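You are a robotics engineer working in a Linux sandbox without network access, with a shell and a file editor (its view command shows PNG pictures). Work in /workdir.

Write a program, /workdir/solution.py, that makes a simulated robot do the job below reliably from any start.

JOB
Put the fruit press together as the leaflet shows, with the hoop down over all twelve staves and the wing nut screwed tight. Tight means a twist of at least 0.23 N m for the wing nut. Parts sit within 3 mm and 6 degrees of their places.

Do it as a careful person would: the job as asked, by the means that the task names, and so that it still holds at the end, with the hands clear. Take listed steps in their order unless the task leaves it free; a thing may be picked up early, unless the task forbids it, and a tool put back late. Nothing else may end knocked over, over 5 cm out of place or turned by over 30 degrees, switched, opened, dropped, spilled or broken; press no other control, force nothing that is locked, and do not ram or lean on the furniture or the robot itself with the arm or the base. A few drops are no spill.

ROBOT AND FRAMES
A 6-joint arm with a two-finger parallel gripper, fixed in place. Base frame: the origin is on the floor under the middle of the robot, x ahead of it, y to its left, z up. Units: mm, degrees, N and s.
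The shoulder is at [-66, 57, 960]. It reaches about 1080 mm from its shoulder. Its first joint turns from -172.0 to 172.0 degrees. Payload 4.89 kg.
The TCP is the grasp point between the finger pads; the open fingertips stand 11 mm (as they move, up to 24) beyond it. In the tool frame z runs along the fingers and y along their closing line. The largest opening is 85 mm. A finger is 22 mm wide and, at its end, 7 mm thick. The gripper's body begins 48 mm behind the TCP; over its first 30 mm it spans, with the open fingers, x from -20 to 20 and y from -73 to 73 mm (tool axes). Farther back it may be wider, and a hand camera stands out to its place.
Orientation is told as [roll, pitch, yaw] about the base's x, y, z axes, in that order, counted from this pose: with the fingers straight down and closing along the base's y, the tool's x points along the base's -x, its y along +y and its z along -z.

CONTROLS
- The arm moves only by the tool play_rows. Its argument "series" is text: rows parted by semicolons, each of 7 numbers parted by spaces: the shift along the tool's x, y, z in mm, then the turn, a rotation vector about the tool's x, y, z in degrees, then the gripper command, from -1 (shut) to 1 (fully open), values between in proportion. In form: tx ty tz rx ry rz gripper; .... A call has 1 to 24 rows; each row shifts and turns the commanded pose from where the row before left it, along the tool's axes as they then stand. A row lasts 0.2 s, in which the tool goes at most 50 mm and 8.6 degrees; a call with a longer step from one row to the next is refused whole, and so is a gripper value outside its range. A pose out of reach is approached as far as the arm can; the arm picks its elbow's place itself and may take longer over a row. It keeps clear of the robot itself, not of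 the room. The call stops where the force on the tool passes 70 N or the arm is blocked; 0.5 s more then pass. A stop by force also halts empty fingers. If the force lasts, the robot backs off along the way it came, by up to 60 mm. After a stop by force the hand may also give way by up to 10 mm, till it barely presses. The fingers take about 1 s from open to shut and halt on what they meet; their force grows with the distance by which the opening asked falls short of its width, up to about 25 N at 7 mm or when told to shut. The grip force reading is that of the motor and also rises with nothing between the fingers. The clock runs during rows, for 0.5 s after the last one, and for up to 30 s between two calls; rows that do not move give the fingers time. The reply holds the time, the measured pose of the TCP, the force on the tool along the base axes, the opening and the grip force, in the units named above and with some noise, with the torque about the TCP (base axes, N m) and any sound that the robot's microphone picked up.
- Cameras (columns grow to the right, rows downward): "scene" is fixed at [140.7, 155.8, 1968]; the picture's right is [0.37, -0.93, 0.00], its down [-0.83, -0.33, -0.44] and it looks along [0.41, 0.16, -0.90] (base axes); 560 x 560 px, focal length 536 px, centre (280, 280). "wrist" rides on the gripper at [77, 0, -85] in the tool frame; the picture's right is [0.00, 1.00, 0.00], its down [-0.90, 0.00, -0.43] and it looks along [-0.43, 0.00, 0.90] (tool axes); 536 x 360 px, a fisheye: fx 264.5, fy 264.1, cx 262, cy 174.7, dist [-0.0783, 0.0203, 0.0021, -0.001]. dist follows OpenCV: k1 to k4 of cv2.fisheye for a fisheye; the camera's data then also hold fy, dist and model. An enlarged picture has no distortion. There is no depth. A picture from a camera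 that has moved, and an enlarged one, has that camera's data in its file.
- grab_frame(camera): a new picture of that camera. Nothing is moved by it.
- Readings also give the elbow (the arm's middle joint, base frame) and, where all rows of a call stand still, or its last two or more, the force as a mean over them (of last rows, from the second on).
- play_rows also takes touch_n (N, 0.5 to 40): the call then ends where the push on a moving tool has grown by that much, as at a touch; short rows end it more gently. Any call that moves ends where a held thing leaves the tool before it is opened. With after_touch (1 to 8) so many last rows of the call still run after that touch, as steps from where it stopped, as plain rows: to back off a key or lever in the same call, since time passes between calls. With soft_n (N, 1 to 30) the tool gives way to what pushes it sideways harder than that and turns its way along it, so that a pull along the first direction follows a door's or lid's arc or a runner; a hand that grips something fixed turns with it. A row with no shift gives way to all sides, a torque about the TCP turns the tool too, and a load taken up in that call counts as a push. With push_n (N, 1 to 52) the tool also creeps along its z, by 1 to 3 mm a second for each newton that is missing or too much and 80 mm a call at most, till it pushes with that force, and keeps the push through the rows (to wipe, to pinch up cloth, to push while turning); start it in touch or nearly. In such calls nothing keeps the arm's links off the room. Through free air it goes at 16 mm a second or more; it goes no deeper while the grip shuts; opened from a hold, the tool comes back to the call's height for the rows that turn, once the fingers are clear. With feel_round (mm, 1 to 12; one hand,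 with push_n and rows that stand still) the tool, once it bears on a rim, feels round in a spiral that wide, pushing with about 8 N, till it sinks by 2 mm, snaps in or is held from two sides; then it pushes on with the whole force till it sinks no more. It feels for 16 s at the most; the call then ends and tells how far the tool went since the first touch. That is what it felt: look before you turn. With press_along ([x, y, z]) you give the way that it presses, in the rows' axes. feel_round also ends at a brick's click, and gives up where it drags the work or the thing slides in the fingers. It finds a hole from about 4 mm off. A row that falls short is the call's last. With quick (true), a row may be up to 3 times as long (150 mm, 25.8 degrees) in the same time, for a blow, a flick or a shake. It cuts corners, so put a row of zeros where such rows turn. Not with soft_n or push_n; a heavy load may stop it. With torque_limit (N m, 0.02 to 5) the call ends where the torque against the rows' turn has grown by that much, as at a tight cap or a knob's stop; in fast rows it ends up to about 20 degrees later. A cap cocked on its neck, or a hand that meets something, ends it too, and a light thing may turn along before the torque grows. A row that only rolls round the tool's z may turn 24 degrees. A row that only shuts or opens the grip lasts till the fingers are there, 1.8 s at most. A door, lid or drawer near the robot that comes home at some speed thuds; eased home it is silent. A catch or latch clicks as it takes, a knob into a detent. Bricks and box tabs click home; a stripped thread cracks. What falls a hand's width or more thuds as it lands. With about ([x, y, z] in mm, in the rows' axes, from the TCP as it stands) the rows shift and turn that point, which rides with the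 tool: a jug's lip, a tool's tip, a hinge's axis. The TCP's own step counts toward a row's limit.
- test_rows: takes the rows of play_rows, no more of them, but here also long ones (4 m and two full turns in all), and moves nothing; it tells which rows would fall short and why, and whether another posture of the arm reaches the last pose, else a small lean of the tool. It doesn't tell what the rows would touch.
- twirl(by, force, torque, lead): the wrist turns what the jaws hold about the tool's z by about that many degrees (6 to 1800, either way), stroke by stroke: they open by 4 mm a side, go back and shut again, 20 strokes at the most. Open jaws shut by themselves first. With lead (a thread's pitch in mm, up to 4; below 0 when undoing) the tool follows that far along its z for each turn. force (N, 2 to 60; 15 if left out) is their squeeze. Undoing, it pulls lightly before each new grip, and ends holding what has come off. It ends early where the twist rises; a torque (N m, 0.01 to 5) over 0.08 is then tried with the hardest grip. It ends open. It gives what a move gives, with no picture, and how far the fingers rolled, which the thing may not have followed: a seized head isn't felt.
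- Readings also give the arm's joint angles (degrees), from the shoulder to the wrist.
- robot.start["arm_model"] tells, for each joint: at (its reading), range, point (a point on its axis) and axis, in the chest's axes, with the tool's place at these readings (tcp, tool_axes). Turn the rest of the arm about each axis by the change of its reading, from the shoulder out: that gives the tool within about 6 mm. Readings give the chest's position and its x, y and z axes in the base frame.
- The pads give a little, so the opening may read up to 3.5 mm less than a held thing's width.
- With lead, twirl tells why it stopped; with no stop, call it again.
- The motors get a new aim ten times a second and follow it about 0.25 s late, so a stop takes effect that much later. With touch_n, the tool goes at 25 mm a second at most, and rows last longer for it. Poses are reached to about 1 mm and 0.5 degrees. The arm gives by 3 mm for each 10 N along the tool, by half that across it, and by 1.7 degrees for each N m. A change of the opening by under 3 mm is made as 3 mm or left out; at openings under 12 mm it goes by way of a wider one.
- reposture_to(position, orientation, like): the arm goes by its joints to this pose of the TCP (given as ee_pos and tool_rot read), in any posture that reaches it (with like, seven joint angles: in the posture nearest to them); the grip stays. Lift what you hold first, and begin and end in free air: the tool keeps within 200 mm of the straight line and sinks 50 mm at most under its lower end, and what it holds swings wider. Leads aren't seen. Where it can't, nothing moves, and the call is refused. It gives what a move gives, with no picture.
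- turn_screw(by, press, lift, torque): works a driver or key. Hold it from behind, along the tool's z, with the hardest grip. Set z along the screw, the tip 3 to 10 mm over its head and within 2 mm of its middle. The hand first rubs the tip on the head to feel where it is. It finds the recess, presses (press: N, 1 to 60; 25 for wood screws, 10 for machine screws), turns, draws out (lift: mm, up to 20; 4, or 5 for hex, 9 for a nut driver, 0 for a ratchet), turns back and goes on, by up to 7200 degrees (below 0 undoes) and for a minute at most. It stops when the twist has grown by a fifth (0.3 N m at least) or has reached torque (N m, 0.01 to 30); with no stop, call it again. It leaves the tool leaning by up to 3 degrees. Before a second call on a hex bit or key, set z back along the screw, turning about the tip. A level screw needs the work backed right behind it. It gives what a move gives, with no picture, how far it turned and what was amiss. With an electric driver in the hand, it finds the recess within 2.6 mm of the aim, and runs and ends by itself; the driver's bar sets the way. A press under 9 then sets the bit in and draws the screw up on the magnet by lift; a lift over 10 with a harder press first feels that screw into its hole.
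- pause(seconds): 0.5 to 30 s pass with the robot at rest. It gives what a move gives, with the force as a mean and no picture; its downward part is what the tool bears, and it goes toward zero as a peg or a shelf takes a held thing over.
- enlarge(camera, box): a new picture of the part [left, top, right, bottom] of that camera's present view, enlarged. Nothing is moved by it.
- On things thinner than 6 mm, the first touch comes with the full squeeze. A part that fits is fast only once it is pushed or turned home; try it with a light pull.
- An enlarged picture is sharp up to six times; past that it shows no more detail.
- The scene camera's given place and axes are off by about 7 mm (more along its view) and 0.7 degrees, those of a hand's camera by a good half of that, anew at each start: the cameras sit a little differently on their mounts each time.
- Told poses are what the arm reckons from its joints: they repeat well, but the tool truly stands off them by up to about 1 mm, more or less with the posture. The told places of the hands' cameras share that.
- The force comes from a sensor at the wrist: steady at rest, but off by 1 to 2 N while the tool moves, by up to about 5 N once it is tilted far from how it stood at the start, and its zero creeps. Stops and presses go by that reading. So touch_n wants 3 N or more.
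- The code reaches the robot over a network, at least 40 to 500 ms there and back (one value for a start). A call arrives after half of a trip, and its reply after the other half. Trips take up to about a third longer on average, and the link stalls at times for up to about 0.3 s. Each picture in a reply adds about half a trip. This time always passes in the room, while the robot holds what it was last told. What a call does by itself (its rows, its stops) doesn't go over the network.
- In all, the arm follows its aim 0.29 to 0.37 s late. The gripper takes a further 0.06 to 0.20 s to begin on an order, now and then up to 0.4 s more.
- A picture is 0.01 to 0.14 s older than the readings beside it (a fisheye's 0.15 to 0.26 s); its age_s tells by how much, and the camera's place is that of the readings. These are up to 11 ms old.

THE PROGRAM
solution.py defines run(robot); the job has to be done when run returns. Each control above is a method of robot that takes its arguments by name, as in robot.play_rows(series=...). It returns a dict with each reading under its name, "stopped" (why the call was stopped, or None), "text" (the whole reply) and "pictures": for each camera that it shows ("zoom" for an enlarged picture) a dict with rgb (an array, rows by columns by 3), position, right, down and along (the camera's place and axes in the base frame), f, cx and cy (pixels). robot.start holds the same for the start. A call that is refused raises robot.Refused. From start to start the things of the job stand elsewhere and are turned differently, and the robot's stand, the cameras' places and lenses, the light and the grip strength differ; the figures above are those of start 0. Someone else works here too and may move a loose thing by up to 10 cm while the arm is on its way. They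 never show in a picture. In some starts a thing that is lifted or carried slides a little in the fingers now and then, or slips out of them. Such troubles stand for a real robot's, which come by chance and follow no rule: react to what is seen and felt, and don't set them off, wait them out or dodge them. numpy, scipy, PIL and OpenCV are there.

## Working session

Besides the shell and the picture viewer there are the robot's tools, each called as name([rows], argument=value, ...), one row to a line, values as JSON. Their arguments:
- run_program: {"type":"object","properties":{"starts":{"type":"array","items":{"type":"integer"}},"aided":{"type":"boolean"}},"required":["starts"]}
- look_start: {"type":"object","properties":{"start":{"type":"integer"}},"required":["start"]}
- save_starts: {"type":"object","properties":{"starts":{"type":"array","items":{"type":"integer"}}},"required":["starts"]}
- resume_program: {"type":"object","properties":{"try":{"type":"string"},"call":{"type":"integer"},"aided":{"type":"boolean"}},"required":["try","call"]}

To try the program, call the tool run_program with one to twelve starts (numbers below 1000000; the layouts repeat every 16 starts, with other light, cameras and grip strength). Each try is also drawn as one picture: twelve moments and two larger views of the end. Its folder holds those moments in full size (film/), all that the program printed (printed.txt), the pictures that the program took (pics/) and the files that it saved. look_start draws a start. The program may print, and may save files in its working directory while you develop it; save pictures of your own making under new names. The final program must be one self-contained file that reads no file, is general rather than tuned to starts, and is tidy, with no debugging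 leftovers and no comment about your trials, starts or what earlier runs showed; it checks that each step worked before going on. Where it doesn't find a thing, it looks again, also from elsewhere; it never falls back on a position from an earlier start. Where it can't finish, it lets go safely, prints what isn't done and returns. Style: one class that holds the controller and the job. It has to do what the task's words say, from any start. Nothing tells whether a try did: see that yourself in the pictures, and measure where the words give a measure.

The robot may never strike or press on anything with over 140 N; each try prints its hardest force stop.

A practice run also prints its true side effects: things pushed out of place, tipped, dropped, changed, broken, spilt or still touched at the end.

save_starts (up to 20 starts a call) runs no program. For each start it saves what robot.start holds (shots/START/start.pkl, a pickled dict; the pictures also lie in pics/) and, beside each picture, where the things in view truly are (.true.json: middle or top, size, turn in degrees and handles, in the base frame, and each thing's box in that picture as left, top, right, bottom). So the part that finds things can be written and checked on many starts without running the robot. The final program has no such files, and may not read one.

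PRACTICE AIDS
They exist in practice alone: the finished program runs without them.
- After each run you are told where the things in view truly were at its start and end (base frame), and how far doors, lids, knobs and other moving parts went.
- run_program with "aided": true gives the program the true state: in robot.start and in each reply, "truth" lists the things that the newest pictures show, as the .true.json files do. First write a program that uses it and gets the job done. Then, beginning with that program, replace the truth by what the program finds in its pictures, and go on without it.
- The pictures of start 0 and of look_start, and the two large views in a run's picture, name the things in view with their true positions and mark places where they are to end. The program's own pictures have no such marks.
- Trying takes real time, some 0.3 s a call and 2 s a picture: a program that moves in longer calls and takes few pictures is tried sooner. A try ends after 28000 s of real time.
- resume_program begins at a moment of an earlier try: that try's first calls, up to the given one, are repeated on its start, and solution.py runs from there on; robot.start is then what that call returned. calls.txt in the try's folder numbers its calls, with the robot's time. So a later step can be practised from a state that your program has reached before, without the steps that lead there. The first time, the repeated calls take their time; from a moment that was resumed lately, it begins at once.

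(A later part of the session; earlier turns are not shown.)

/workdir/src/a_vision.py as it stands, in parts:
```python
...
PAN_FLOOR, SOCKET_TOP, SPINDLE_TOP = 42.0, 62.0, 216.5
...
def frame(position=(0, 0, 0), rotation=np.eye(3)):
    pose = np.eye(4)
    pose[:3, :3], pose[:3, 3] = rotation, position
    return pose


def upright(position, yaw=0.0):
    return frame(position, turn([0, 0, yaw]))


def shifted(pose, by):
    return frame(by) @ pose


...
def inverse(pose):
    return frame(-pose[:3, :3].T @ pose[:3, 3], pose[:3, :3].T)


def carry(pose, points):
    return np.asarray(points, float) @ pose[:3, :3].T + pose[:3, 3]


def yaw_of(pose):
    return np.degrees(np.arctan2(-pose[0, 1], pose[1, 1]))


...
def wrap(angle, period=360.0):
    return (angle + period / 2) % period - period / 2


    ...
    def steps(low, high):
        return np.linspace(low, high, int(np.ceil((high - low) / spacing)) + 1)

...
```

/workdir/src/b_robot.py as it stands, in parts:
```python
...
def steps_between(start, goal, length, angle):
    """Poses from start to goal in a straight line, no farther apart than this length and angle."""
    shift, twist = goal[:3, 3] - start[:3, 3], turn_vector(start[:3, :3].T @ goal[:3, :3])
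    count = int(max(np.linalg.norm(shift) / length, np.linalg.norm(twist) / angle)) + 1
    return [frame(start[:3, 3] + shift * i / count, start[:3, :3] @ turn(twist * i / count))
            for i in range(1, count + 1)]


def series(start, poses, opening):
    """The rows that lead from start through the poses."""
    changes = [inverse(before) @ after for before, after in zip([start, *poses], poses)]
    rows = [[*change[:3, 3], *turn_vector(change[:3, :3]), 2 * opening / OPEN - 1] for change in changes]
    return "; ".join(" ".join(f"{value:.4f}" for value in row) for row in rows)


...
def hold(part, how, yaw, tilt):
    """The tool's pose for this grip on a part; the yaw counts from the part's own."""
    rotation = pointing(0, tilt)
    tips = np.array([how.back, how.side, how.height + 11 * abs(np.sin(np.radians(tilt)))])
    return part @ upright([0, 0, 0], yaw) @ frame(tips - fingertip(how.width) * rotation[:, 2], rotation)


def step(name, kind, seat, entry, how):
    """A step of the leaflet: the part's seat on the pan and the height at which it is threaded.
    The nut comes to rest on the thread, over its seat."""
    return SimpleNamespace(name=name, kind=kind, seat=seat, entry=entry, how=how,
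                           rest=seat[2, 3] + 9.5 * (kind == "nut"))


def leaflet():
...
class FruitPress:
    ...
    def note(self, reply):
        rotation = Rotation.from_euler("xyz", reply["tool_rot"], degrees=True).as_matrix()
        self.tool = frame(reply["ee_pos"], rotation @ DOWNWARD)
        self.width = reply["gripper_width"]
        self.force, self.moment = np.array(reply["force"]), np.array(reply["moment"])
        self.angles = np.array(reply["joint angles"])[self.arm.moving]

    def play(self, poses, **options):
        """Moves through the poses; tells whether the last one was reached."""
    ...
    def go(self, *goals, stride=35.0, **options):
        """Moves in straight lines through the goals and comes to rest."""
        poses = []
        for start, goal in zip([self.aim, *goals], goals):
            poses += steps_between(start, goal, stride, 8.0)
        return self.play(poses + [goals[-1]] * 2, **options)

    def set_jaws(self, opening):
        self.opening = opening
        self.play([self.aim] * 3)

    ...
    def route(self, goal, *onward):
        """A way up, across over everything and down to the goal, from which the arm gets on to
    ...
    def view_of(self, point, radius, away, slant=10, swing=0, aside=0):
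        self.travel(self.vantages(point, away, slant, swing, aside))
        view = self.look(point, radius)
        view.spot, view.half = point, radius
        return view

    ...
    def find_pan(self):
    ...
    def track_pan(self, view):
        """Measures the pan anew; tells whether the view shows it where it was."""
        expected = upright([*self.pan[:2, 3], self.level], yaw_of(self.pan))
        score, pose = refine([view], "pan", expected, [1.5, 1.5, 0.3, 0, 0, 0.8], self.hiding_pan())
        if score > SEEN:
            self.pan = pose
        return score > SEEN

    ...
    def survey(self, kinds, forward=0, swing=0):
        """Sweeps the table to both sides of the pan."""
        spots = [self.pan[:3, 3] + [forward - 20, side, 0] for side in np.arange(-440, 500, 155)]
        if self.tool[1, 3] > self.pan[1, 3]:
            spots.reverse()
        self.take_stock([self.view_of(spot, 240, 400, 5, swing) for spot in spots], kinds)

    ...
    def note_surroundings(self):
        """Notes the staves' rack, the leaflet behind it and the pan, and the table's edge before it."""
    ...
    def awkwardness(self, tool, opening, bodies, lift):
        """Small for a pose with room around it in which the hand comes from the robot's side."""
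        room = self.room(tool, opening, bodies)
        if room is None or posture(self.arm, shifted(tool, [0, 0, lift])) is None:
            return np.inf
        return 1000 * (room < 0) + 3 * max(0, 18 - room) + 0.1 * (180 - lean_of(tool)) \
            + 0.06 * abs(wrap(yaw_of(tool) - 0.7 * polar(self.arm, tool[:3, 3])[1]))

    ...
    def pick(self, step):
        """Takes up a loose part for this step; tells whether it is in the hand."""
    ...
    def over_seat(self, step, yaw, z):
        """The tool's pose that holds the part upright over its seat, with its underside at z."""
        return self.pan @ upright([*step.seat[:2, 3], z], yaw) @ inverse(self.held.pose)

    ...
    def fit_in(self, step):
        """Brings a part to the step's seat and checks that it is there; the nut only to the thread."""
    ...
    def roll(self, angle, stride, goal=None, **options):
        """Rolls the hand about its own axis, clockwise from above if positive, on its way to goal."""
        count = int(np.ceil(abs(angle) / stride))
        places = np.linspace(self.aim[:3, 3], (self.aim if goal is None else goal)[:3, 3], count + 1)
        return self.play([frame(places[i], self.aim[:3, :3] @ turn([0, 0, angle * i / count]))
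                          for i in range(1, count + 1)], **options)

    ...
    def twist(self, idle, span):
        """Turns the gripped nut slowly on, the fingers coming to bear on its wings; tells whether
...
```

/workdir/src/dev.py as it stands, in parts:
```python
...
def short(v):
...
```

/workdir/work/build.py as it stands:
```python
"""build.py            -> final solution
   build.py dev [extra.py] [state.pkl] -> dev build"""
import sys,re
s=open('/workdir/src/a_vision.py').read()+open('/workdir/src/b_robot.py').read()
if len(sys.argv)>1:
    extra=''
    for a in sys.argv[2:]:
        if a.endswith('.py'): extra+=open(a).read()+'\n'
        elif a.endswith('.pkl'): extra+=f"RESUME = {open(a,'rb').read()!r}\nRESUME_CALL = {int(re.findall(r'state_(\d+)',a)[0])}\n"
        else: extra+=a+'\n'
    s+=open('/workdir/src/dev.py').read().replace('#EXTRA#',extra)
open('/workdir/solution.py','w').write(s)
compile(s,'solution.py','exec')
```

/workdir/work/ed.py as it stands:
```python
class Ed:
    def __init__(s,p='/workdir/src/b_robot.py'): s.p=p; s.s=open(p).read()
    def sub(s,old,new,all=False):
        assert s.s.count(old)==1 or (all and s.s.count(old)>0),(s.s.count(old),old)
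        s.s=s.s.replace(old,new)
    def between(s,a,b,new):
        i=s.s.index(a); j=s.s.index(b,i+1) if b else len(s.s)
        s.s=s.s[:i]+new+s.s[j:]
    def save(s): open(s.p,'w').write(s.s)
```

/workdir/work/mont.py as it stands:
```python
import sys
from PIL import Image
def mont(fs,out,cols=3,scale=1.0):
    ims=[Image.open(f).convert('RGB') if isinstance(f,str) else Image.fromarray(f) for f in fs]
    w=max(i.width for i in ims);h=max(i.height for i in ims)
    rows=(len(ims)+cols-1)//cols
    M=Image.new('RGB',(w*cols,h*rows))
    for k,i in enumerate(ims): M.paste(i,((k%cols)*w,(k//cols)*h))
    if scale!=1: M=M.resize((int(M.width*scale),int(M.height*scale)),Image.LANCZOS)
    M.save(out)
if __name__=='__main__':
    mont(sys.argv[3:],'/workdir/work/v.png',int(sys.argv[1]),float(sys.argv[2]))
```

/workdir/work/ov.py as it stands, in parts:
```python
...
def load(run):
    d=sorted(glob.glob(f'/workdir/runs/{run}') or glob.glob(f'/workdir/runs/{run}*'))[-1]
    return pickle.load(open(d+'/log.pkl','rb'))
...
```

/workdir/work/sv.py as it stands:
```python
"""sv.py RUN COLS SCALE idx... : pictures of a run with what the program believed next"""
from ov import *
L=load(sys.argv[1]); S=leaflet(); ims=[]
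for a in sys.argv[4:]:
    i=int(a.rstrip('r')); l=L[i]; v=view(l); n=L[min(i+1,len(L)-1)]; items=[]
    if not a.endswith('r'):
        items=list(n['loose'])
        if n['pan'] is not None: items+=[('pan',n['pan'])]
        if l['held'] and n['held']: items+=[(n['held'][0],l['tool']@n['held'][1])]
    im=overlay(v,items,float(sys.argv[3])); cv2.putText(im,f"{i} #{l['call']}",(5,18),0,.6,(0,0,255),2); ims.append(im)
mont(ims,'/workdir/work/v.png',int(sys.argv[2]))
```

```bash
cd /workdir/runs; for s in 022_start113; do echo "=== $s"; awk '/> tighten/{f=1} f' $s/printed.txt | grep -vE "play n[1-3] " | cut -c1-200 | head -150; done
```

```text
=== 022_start113
#550 t1049 real1313 > tighten(wing nut,<581.1,238.1,1106.9 y-138.8 l0.0>)
  #552 t1053 play n7 ok=True <580.0,239.1,1174.4 y41.0 l0.4> err[-0.9  1.1 -0.1][ 0.3 -0.2 -0.2] F[0.1 0.1 0. ] M[-0.06 -0.01 -0.01] w44.0
  #553 t1056 play{'touch_n': 5} n4 ok=True <580.0,239.4,1130.2 y41.0 l0.4> err[-0.9  1.4  0.7][ 0.3 -0.2 -0.2] F[0.7 0.6 0.2] M[-0.13 0.08 0.00] w44.0
    #555 t1060 play{'torque_limit': 0.12} n5 ok=True <581.1,237.2,1129.8 y-51.2 l0.0> err[ 0.2 -0.8  2.3][0.  0.  0.2] F[ 3.2 -3.3  4.1] M[-0.34 0.01 0.03] w28.0
    #557 t1065 play n8 ok=True <579.8,239.9,1127.1 y128.7 l0.2> err[-1.1  1.9 -2.4][0.2 0.1 0.1] F[ 0.5  0.9 -0.4] M[-0.16 0.06 -0.01] w80.4
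    #559 t1071 play{'torque_limit': 0.12} n9 ok=True <581.4,236.0,1126.5 y-51.8 l0.2> err[ 0.5 -2.  -1. ][ 0.1  0.2 -0.4] F[ 5.7 -8.8  1.2] M[-0.28 -0.02 0.04] w28.0
    #561 t1076 play n8 ok=True <579.2,241.4,1128.9 y128.6 l0.3> err[-1.7  3.4 -0.6][0.2 0.2 0. ] F[ 0.5  0.5 -0.4] M[-0.10 0.04 0.00] w80.0
    #563 t1082 play{'torque_limit': 0.12} n9 ok=True <580.2,238.0,1128.2 y-51.6 l0.1> err[-0.7 -0.   0.7][-0.1  0.1 -0.2] F[  3.3 -11.4   1.9] M[-0.24 -0.02 0.03] w28.0
    #565 t1087 play n8 ok=True <579.4,241.5,1128.3 y128.8 l0.4> err[-1.5  3.5 -1.2][0.3 0.2 0.2] F[ 0.8  0.1 -0.7] M[-0.06 0.11 0.00] w80.0
    #567 t1092 play{'torque_limit': 0.12} n9 ok=True <578.8,239.3,1127.6 y-51.3 l0.3> err[-2.1  1.3  0.1][-0.1 -0.3  0.1] F[-4.3 -6.   2. ] M[-0.11 0.02 0.04] w28.0
    #569 t1098 play n8 ok=True <581.7,240.3,1128.4 y128.9 l0.6> err[ 0.8  2.3 -1.1][0.3 0.5 0.3] F[ 0.1  0.6 -0.8] M[-0.12 0.01 0.00] w80.0
    #571 t1102 play{'torque_limit': 0.12} n9 ok=True <579.0,241.8,1128.0 y-51.2 l0.9> err[-1.9  3.8  0.5][-0.2 -0.9  0.2] F[-9.7  3.4  2.6] M[0.12 0.15 0.01] w28.0
    #573 t1108 play n8 ok=True <584.6,236.5,1128.6 y128.5 l0.4> err[ 3.7 -1.5 -0.9][ 0.3  0.3 -0.1] F[ 0.5  0.9 -0.6] M[-0.16 0.06 -0.01] w80.4
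    #575 t1114 play{'torque_limit': 0.12} n9 ok=True <583.2,238.9,1127.7 y-51.2 l0.4> err[2.3 0.9 0.2][-0.  -0.4  0.2] F[-1.5  6.5  1.1] M[-0.04 0.02 0.04] w28.0
    #577 t1119 play n8 ok=True <581.9,235.8,1128.4 y128.7 l0.2> err[ 1.  -2.2 -1.1][0.  0.2 0.1] F[1.1 0.3 0.1] M[-0.07 0.14 0.01] w80.4
    #579 t1125 play{'torque_limit': 0.12} n9 ok=True <582.4,231.1,1127.9 y-51.3 l0.4> err[ 1.5 -6.9  0.4][-0.3  0.2  0.1] F[ -0.2 -11.4   3.5] M[-0.30 0.02 0.07] w28.0
    #581 t1130 play n8 ok=True <579.9,242.8,1127.6 y128.8 l0.3> err[-1.   4.8 -1.9][0.1 0.3 0.2] F[ 0.3  0.  -0.7] M[-0.02 0.01 -0.01] w80.0
    #583 t1136 play{'torque_limit': 0.12} n9 ok=True <578.9,238.7,1128.4 y-51.2 l0.5> err[-2.   0.7  0.9][-0.5  0.1  0.2] F[ -1.8 -10.8   3.1] M[-0.30 0.15 0.09] w28.0
    #585 t1142 play n8 ok=True <581.9,242.9,1127.6 y128.5 l0.3> err[ 1.   4.9 -1.9][ 0.1  0.3 -0.1] F[ 0.8  0.4 -0.1] M[-0.11 0.09 -0.01] w80.4
  #586 spin(<580.9,238.0,1129.5 y41.2 l0.0>,92.65) = False Mz0.03 <579.5,241.7,1128.9 y128.6 l0.8>
    #588 t1149 play n5 ok=True <582.1,242.5,1152.6 y128.6 l0.3> err[ 1.2  4.5 -1.9][-0.1  0.3  0. ] F[ 0.3  0.4 -0.3] M[-0.11 0.03 -0.02] w54.4
  #588 release(44) = None
    #590 t1154 play n19 ok=True <561.1,233.2,1197.5 y24.7 l1.8> err[ 1.3  5.  -2. ][ 0.1 -0.2  0.1] F[ 0.6  0.7 -0.7] M[-0.12 0.07 -0.01] w54.4
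    #591 track_pan(view139) = False  pan<580.9,238.0,898.7 y176.6 l0.0> s[0.30]
      #593 t1157 play n7 ok=True <574.9,239.0,1276.6 y24.7 l8.0> err[ 2.1  4.8 -2. ][ 0.2 -0.   0.1] F[ 0.9  0.8 -0.7] M[-0.17 0.10 0.00] w54.4
      #594 spot_pan(view140,[580.9 238.  898.7],130) = [0.27,<583.0,245.0,908.1 y22.6 l0.0>]
      #596 t1162 play n13 ok=True <581.8,233.6,1276.8 y84.6 l7.9> err[ 1.6  4.5 -1.8][0.1 0.1 0. ] F[0.3 0.6 0.4] M[-0.11 0.03 -0.03] w54.4
      #597 spot_pan(view141,[580.9 238.  898.7],130) = [0.43,<570.9,246.4,901.0 y21.4 l0.0>]
      #597 track_pan(view141) = True  pan<574.3,243.3,898.5 y171.3 l0.0> s[0.69]
    #597 refind_pan() = view141
  #597 locate(wing nut) = <574.2,243.4,1098.1 y-51.4 l0.0> s0.51 rel<0.0,-0.1,0.6 y137.4 l0.0>
  #599 t1168 play n10 ok=True <575.4,248.0,1172.5 y128.5 l0.2> err[ 1.1  4.7 -2. ][-0.   0.2 -0.1] F[0.3 0.5 0.4] M[-0.11 0.02 0.01] w44.4
  #600 t1171 play{'touch_n': 5} n4 ok=True <575.6,248.4,1127.7 y128.5 l0.2> err[ 1.3  5.1 -1.8][-0.   0.2 -0.1] F[0.7 0.5 0.2] M[-0.12 0.07 -0.01] w44.4
    #602 t1176 play{'torque_limit': 0.12} n10 ok=True <575.6,245.5,1127.4 y-51.4 l0.3> err[ 1.3  2.2 -0.1][-0.3  0.1  0. ] F[ 0.4 -7.3  2.5] M[-0.21 0.01 0.05] w28.0
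    #604 t1181 play n8 ok=True <574.6,245.8,1128.5 y128.5 l0.2> err[ 0.3  2.5 -1. ][-0.1  0.2 -0.1] F[ 0.4  0.6 -0.2] M[-0.12 0.03 0.00] w80.8
    #606 t1187 play{'torque_limit': 0.12} n9 ok=True <571.9,249.5,1127.5 y-51.3 l0.9> err[-2.4  6.2 -0. ][ 0.2 -0.9  0.1] F[-6.6  8.3  2.4] M[0.22 0.12 0.03] w28.0
    #608 t1192 play n8 ok=True <577.1,238.8,1128.2 y128.6 l0.3> err[ 2.8 -4.5 -1.3][0.3 0.1 0. ] F[ 0.5  0.4 -0.7] M[-0.08 0.06 -0.01] w80.0
      #610 play_rows stopped=stopped in row 4: the torque grew by the amount asked; the commanded pose is now the measured one {}
    #610 t1196 play{'torque_limit': 0.12} n9 ok=False <576.7,238.9,1128.5 y91.9 l0.2> err[ 2.4 -4.4  1. ][  0.1  -0.3 143.3] F[ 7.5  1.2 -0.4] M[-0.22 0.10 -0.08] w28.0
  #610 spin(<574.3,243.3,1129.5 y128.6 l0.0>,180.06) = True Mz-0.08 <576.7,238.9,1128.5 y91.9 l0.2>
    #612 t1200 play n5 ok=True <574.4,239.2,1153.2 y92.5 l0.2> err[-2.3  0.3 -0.3][-0.  -0.   0.6] F[ 0.8  0.1 -1.1] M[-0.06 0.10 -0.01] w54.4
  #612 release(44) = None
    #614 t1204 play n13 ok=True <551.3,233.0,1199.6 y26.2 l1.8> err[-1.9 -0.2  0.3][ 0.1 -0.2  0.9] F[ 0.7  0.4 -0.9] M[-0.07 0.09 -0.01] w54.4
    #615 track_pan(view142) = False  pan<574.3,243.3,898.5 y171.3 l0.0> s[0.26]
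      #617 t1207 play n7 ok=True <563.9,239.1,1278.7 y26.2 l8.0> err[-2.3 -0.3  0.3][-0.1 -0.   0.9] F[ 1.   0.6 -0.2] M[-0.12 0.12 -0.01] w54.4
      #618 spot_pan(view143,[574.3 243.3 898.5],130) = [0.41,<580.5,250.9,902.1 y26.6 l0.0>]
      #618 track_pan(view143) = True  pan<576.7,248.9,898.8 y175.9 l0.0> s[0.68]
    #618 refind_pan() = view143
  #618 locate(wing nut) = <576.0,248.5,1101.5 y-87.6 l0.0> s0.52 rel<0.6,0.5,3.8 y96.5 l0.0>
  #620 t1213 play n13 ok=True <574.3,248.5,1174.5 y93.0 l0.1> err[-2.4 -0.4 -0. ][-0.1  0.   0.6] F[0.3 0.3 0.4] M[-0.09 0.03 0.01] w44.4
  #621 t1216 play{'touch_n': 5} n4 ok=True <574.3,248.4,1129.6 y93.0 l0.1> err[-2.4 -0.5  0.1][-0.1 -0.1  0.6] F[ 0.7  0.5 -0.5] M[-0.10 0.10 0.01] w44.4
  #661 twist(0.01,232.82) = False Mz0.04 <576.1,248.6,1128.9 y-140.7 l0.3>
    #663 t1279 play n5 ok=True <573.9,248.8,1154.1 y-140.7 l0.3> err[-2.8 -0.1 -0.4][ 0.2 -0.2  0.9] F[ 0.9  0.3 -0.9] M[-0.06 0.11 0.01] w54.4
  #663 release(44) = None
    #666 t1287 play n28 ok=True <553.9,238.3,1199.5 y26.4 l1.9> err[-1.8 -0.4  0. ][ 0.  -0.1  0.7] F[ 0.6  0.5 -0.9] M[-0.09 0.06 -0.01] w54.4
    #667 track_pan(view144) = True  pan<575.9,249.1,898.8 y175.1 l0.0> s[0.66]
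  #667 locate(wing nut) = <575.7,248.9,1098.3 y-141.0 l0.0> s0.66 rel<0.2,0.2,0.5 y43.8 l0.0>
  #669 t1291 play n6 ok=True <573.1,249.0,1174.6 y39.6 l0.1> err[-2.8 -0.1  0.1][-0.  -0.1  0.6] F[ 0.1 -0.1 -0.3] M[-0.03 -0.01 0.01] w44.4
  #670 t1294 play{'touch_n': 5} n4 ok=True <573.5,249.1,1129.7 y39.6 l0.1> err[-2.4 -0.   0.2][-0.  -0.1  0.6] F[0.6 0.6 0. ] M[-0.13 0.07 0.02] w44.4
  #702 twist(0.02,179.40) = False Mz0.17 <576.1,248.9,1129.2 y-144.3 l0.1>
    #704 t1345 play n5 ok=True <573.5,249.4,1154.6 y-144.4 l0.1> err[-2.4  0.3  0.1][ 0.1 -0.1  0.9] F[ 1.1  0.5 -1. ] M[-0.10 0.15 -0.01] w54.0
  #704 release(44) = None
    #707 t1353 play n28 ok=True <553.3,238.2,1199.3 y26.3 l1.9> err[-1.6 -0.7 -0.3][ 0.3 -0.1  0.5] F[ 1.1  0.4 -0.5] M[-0.09 0.14 -0.01] w54.0
    #708 track_pan(view145) = True  pan<575.5,248.7,898.9 y174.2 l0.0> s[0.69]
  #708 locate(wing nut) = <575.3,248.5,1097.3 y-140.1 l0.0> s0.68 rel<0.2,0.2,-0.6 y45.7 l0.0>
  #710 t1357 play n6 ok=True <573.6,248.4,1174.9 y40.7 l0.0> err[-1.9 -0.3  0.4][0.  0.  0.8] F[0.7 0.4 0.1] M[-0.10 0.08 -0.01] w44.0
  #711 t1360 play{'touch_n': 5} n4 ok=True <573.7,248.4,1129.5 y40.7 l0.1> err[-1.8 -0.3 -0. ][0.  0.1 0.8] F[ 1.2  0.5 -0.2] M[-0.10 0.14 0.00] w44.0
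  #723 twist(0.00,180.34) = True Mz0.60 <574.1,248.5,1130.0 y1.3 l0.2>
    #725 t1381 play n5 ok=True <573.6,248.6,1154.2 y0.1 l0.1> err[-1.9 -0.1 -0.3][-0.1 -0.1  0.8] F[ 1.1 -0.1 -1.1] M[-0.02 0.14 0.00] w54.0
  #725 release(44) = None
    #727 t1383 play n8 ok=True <552.4,238.0,1199.6 y26.6 l2.1> err[-2.1 -0.4 -0. ][-0.2  0.1  0.8] F[ 0.7  0.5 -1. ] M[-0.11 0.08 -0.01] w54.0
    #728 track_pan(view146) = True  pan<575.6,249.0,898.9 y173.9 l0.0> s[0.73]
  #728 locate(wing nut) = <575.6,248.9,1097.0 y-159.3 l0.0> s0.73 rel<-0.0,0.1,-0.9 y26.8 l0.0>
#728 tighten(wing nut,<581.1,238.1,1106.9 y-138.8 l0.0>) = None
The press is assembled and its wing nut is tight.
#729 withdraw() = None
END real 2387.664174079895 sim 1386.4 calls 729 pics 147 min j1 -34.7
```

```bash
cd /workdir/runs/022_start114; ls . film | head -40; sed -n 153,182p printed.txt | cut -c1-220; sed -n 280,303p printed.txt | cut -c1-420; sed -n 205,216p calls.txt | cut -c1-300
```

```text
.:
calls.txt
film
film.png
log.pkl
pics
printed.txt
solution.py
state_0039.pkl
state_0049.pkl
state_0060.pkl
state_0070.pkl
state_0081.pkl
state_0091.pkl
state_0102.pkl
state_0112.pkl
state_0123.pkl
state_0133.pkl
state_0150.pkl
state_0160.pkl
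state_0177.pkl
state_0187.pkl
state_0199.pkl
state_0209.pkl
state_0231.pkl
state_0243.pkl
state_0253.pkl
state_0264.pkl
state_0274.pkl
state_0285.pkl
state_0295.pkl
state_0306.pkl
state_0316.pkl
state_0327.pkl
state_0337.pkl
state_0349.pkl

film:
00_0s.png
01_25s.png
  #199 locate(stave 5) = <569.1,381.9,941.2 y120.0 l0.4> s0.70 rel<0.1,0.1,-0.0 y-0.0 l0.4>
#199 fit_in(stave 5) = <569.1,381.9,941.2 y120.0 l0.4>
#199 t398 real602 > fit_in(stave 6)
  #199 t398 real602 > pick(stave 6)
      #202 review(stave<412.6,712.1,909.1 y89.5 l0.0>s0.43) = view52
    #202 find(stave) = [stave<412.6,712.1,909.1 y89.5 l0.0>s0.43,view52]
    #204 approach stave<412.6,712.1,909.1 y89.5 l0.0>s0.43 (0, 25) room 15.0 <411.9,706.6,1066.0 y89.4 l25.1> q[ 48.7  29.2  72.4 121.1  73.8 -37.9]
    refit stave <412.6,712.1,909.1 y89.5 l0.0> -> <412.9,712.7,909.0 y90.0 l0.0> s0.63 near 0.61 view53
    #209 grasp(stave<412.9,712.7,909.0 y90.0 l0.0>s0.43,ns,0) = True w9.9
  #209 pick(stave 6) = True
  #209 t414 real614 > place(stave 6)
      TEXT ['heard: thud', 'stopped in row 22: the held thing left the tool; the commanded pose is now the measured one']
      #211 play_rows stopped=stopped in row 22: the held thing left the tool; the commanded pose is now the measured one {'heard': 'thud'}
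    #214 track_pan(view54) = True  pan<515.7,350.6,899.2 y180.0 l0.0> s[0.70]
    #217 track_pan(view55) = True  pan<515.8,350.6,899.3 y-179.9 l0.0> s[0.73]
    #221 track_pan(view56) = True  pan<515.7,350.7,899.2 y-180.0 l0.0> s[0.77]
  #221 locate(stave 6) = None
  #221 t435 real631 > pick(stave 6)
      #224 review(stave<592.4,597.8,909.0 y90.0 l0.0>s0.55) = view57
    #224 find(stave) = [stave<592.4,597.8,909.0 y90.0 l0.0>s0.55,view57]
    #226 approach stave<592.4,597.8,909.0 y90.0 l0.0>s0.55 (0, 25) room 31.3 <591.9,591.8,1065.9 y89.8 l25.0> q[ 31.9  32.1  66.5 112.3  68.8 -55.3]
    refit stave <592.4,597.8,909.0 y90.0 l0.0> -> <592.4,597.9,909.0 y90.3 l0.0> s0.67 near 0.67 view58
    #231 grasp(stave<592.4,597.9,909.0 y90.3 l0.0>s0.55,ns,0) = True w9.9
  #231 pick(stave 6) = True
  #231 t451 real645 > place(stave 6)
    #234 bring(stave 6) = 150.00
    #235 measure_held() = None s[0.88,0.72,0.46,0.36,0.27] moved<-0.2,0.4,-0.2 y-0.1 l0.1>[-0.1  0.1 -0.1] w9.9
    #236 track_pan(view60) = True  pan<515.8,350.4,898.9 y179.9 l0.0> s[0.77]
      #238 t470 play{'touch_n': 5} n16 ok=False <541.7,406.4,1048.1 y-29.7 l24.9> err[ 0.  -0.5 15.2][ 0.3 -0.2  0.1] F[-0.8 -0.4  1.1] M[0.04 -0.12 0.06] w9.9
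    #238 lower(stave 6,150.00,[0,0]) = True gap0.1
    #349 track_pan(view86) = True  pan<515.7,350.8,899.3 y180.0 l0.0> s[0.69]
  #349 locate(stave 11) = <462.1,319.6,941.3 y-60.0 l0.5> s0.55 rel<0.2,-0.1,0.0 y-0.0 l0.5>
#349 fit_in(stave 11) = <462.1,319.6,941.3 y-60.0 l0.5>
#349 t684 real878 > fit_in(stave 12)
  #349 t684 real878 > pick(stave 12)
      #370 t706 real896 > take_stock([view87,view88,view89,view90,view91,view92,..],[stave])
      #370 take_stock([view87,view88,view89,view90,view91,view92,..],[stave]) = None
        loose hoop<572.8,29.5,908.7 y-0.0 l0.0>s0.68 block<358.0,681.8,909.2 y-0.0 l0.0>s0.68 block<538.6,199.4,909.1 y-0.0 l0.0>s0.64 washer<330.6,321.2,899.2 y-0.0 l0.0>s0.58 block<693.9,64.8,899.4 y-0.0 l0.0>s0.57 nut<617.2,782.8,899.1 y163.9 l0.0>s0.51
      #391 t736 real929 > take_stock([view94,view95,view96,view97,view98,view99,..],[stave])
      #391 take_stock([view94,view95,view96,view97,view98,view99,..],[stave]) = None
        loose hoop<572.8,29.5,908.7 y-0.0 l0.0>s0.68 block<358.0,681.8,909.2 y-0.0 l0.0>s0.68 block<538.6,199.4,909.1 y-0.0 l0.0>s0.64 washer<330.6,321.2,899.2 y-0.0 l0.0>s0.58 block<693.9,64.8,899.4 y-0.0 l0.0>s0.57 nut<617.2,782.8,899.1 y163.9 l0.0>s0.51
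      #412 t768 real965 > take_stock([view101,view102,view103,view104,view105,view106,..],[stave])
      #412 take_stock([view101,view102,view103,view104,view105,view106,..],[stave]) = None
        loose hoop<572.8,29.5,908.7 y-0.0 l0.0>s0.68 block<358.0,681.8,909.2 y-0.0 l0.0>s0.68 block<538.6,199.4,909.1 y-0.0 l0.0>s0.64 washer<330.6,321.2,899.2 y-0.0 l0.0>s0.58 block<693.9,64.8,899.4 y-0.0 l0.0>s0.57 nut<617.2,782.8,899.1 y163.9 l0.0>s0.51
      #433 t800 real1001 > take_stock([view108,view109,view110,view111,view112,view113,..],[stave])
      #433 take_stock([view108,view109,view110,view111,view112,view113,..],[stave]) = None
        loose hoop<572.8,29.5,908.7 y-0.0 l0.0>s0.68 block<358.0,681.8,909.2 y-0.0 l0.0>s0.68 block<538.6,199.4,909.1 y-0.0 l0.0>s0.64 washer<330.6,321.2,899.2 y-0.0 l0.0>s0.58 block<693.9,64.8,899.4 y-0.0 l0.0>s0.57 nut<617.2,782.8,899.1 y163.9 l0.0>s0.51 stave<317.4,414.3,899.3 y86.4 l0.0>s0.33
        #442 t824 real1030 > take_stock([view116,view117],{'stave': None})
        #442 take_stock([view116,view117],{'stave': None}) = None
          loose hoop<572.8,29.5,908.7 y-0.0 l0.0>s0.68 block<358.0,681.8,909.2 y-0.0 l0.0>s0.68 block<538.6,199.4,909.1 y-0.0 l0.0>s0.64 washer<330.8,321.7,899.1 y-0.0 l0.0>s0.58 block<693.9,64.8,899.4 y-0.0 l0.0>s0.57 nut<617.2,782.8,899.1 y163.9 l0.0>s0.51
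      #442 review(stave<317.4,414.3,899.3 y86.4 l0.0>s0.33) = None
Stopped: no stave was found. Not done: stave 12, hoop, block 1, block 2, block 3, washer, wing nut, tightening the wing nut.
#443 withdraw() = None
END real 1036.56520819664 sim 828.2 calls 443 pics 118 min j1 -48.1
205 405.8 s enlarge
206 407.4 s play_rows
207 410.1 s play_rows
208 412.0 s play_rows
209 413.8 s play_rows
210 413.9 s test_rows
211 418.9 s play_rows
212 419.1 s test_rows
213 422.8 s play_rows
214 422.9 s enlarge
215 423.2 s test_rows
216 427.2 s play_rows
```

```bash
cd /workdir; python work/sv.py 022_start114 3 1 54r 55r 56r 90r 91r 116r; ls runs/022_start114/film
```

```text
00_0s.png
01_25s.png
02_52s.png
03_119s.png
04_150s.png
05_195s.png
06_249s.png
07_313s.png
08_389s.png
09_536s.png
10_672s.png
11_828s.png
```

View /workdir/work/v.png

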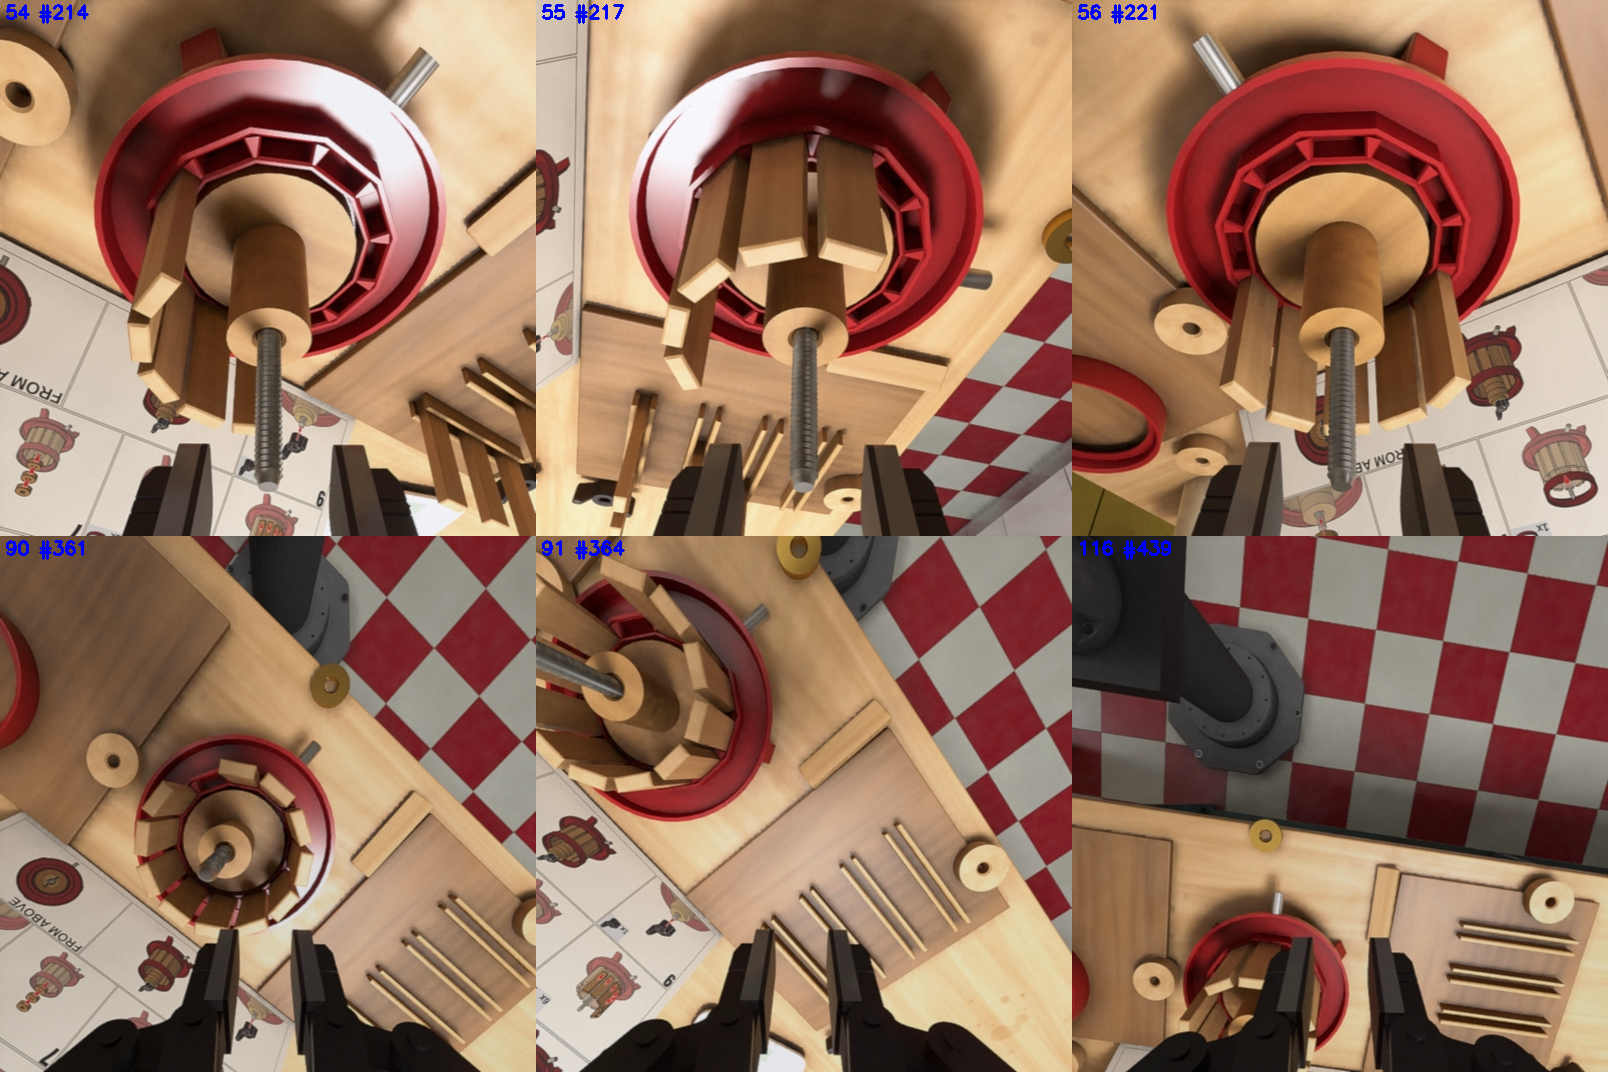

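```bash
cd /workdir/work; cat > off.py <<'EOF'
from ov import *
S=leaflet(); rows=[]
for run in ['101','105','111','112','113','114','115','119']:
    L=load('022_start'+run)
    for i,l in enumerate(L):
        if l['held'] and l['held'][0]=='stave' and not L[i-1]['held'] :
            st=S[l['nseated']]; p=L[i-1]
            goals=[shifted(hold(q,st.how,y,25),[0,0,50]) for k,q in p['loose'] if k=='stave' for y in (0,180)]
            e1=min((p['tool'][:3,3]-g[:3,3] for g in goals),key=np.linalg.norm)
            gs=[l['pan']@upright([*st.seat[:2,3],SPINDLE_TOP+25],yaw_of(st.seat)+y)@inverse(l['held'][1]) for y in (0,180)]
            e2=min((l['tool'][:3,3]-g[:3,3] for g in gs),key=np.linalg.norm)
            rows.append([*e1,*e2])
r=np.array(rows); r=r[(np.abs(r)<4).all(1)]
np.set_printoptions(precision=2)
print(len(r),r.mean(0),r.std(0)); print([round(np.corrcoef(r[:,i],r[:,i+3])[0,1],2) for i in range(3)])
print(np.percentile(np.hypot(r[:,3],r[:,4]),[50,75,90,100]))
EOF
python off.py
```

```text
95 [-0.21  0.01 -0.2   0.07  0.12 -0.1 ] [0.88 0.54 0.9  0.71 0.73 0.43]
[np.float64(0.11), np.float64(0.21), np.float64(0.0)]
[0.88 1.24 1.58 2.18]
```

```bash
cd /workdir/work; cat > e1.py <<'EOF'
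from ed import Ed
e=Ed()
e.between('    def roll(self','    def twist(self','''    def roll(self, angle, stride, lead=0.0, **options):
        """Screws the hand along its own axis, clockwise from above if the angle is positive."""
        angles = np.linspace(0, angle, int(np.ceil(abs(angle) / stride)) + 1)[1:]
        return self.play([self.aim @ upright([0, 0, lead * done / 360], done) for done in angles], **options)

    def true_up(self, position):
        """Takes the free hand to this position; side loads draw the commanded pose off its aim."""
        goal = frame(position, self.aim[:3, :3])
        if np.linalg.norm(self.tool[:3, 3] - position) > 1.2 or abs(wrap(yaw_of(self.tool) - yaw_of(goal))) > 1.2:
            self.aim = self.tool
            self.go(goal)

    def spin(self, start, first_turn):
        """Turns the gripped nut on by half turns; tells whether it has met resistance."""
        for angle in [first_turn] + [180] * 7:
            if not self.roll(angle, 20, lead=4, torque_limit=0.12):
                return True
            self.set_jaws(80)
            self.roll(-180, 23, lead=4)
            self.true_up(start[:3, 3])
            self.set_jaws(0)
        return False

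''')
e.sub('''            self.go(start, touch_n=5)
            idle''','''            if self.go(start, touch_n=5):
                self.true_up(start[:3, 3])
            idle''')
e.save()
EOF
python e1.py
cat > drops.py <<'EOF'
def MAIN(d):
    rng = np.random.default_rng(int(abs(d.tool[0,3]*100)))
    d.find_pan(); d.survey(dict.fromkeys(step.kind for step in d.steps)); d.note_surroundings()
    for st in d.steps[:2 + int(rng.integers(1, 7))]: d.fit_in(st)
    st = d.steps[len(d.seated)]
    cases = []
    for share in rng.permutation([0.08, 0.3, 0.55, 0.75, 0.95]):
        if not d.pick(st): continue
        bodies, seat = d.bodies()[len(d.seated) + 1:], st.seat[2, 3]
        yaws = sorted(yaw_of(st.seat) + np.array([0, 180]), key=lambda yaw: d.awkwardness(d.over_seat(st, yaw, seat), st.how.opening, bodies, st.entry - seat + 20))
        way = d.route(d.over_seat(st, yaws[0], SPINDLE_TOP + 25))
        poses = []
        for a, b in zip([d.aim, *way], way): poses += steps_between(a, b, 40, 8)
        k = int(np.clip((share + rng.uniform(-.1, .1)) * len(poses), 0, len(poses) - 1))
        first = max(k - 6, 0)
        if first: d.play(poses[:first])
        tail = poses[k + 1:k + 4] or [poses[k]]
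        text = series(d.aim, poses[first:k + 1], 0) + '; ' + series(poses[k], tail, 28)
        d.held = None; d.opening = 28
        r = d.robot.play_rows(series=text); d.note(r); d.aim = d.tool if r['stopped'] else tail[-1]
        spot = np.r_[d.tool[:2, 3], d.level + 20]
        print('DROP', share, k, len(poses), short(d.tool), r.get('heard'))
        d.opening = 85
        n = len(d.log)
        for slant, swing in ((30, -80), (30, 0), (0, 0), (30, 80)):
            d.view_of(spot, 200, 380, slant, swing)
        truth = d.robot.last.get('truth')
        cases.append(dict(views=list(range(n, len(d.log))), spot=spot, truth=truth, rack=d.rack, level=d.level))
        d.track_pan(d.view_of(carry(d.pan, [0, 0, 100]), 125, 300, 20))
        pickle.dump(cases, open('cases.pkl', 'wb'))
EOF
cd ..; python work/build.py dev work/drops.py
```

```text
(no output)
```

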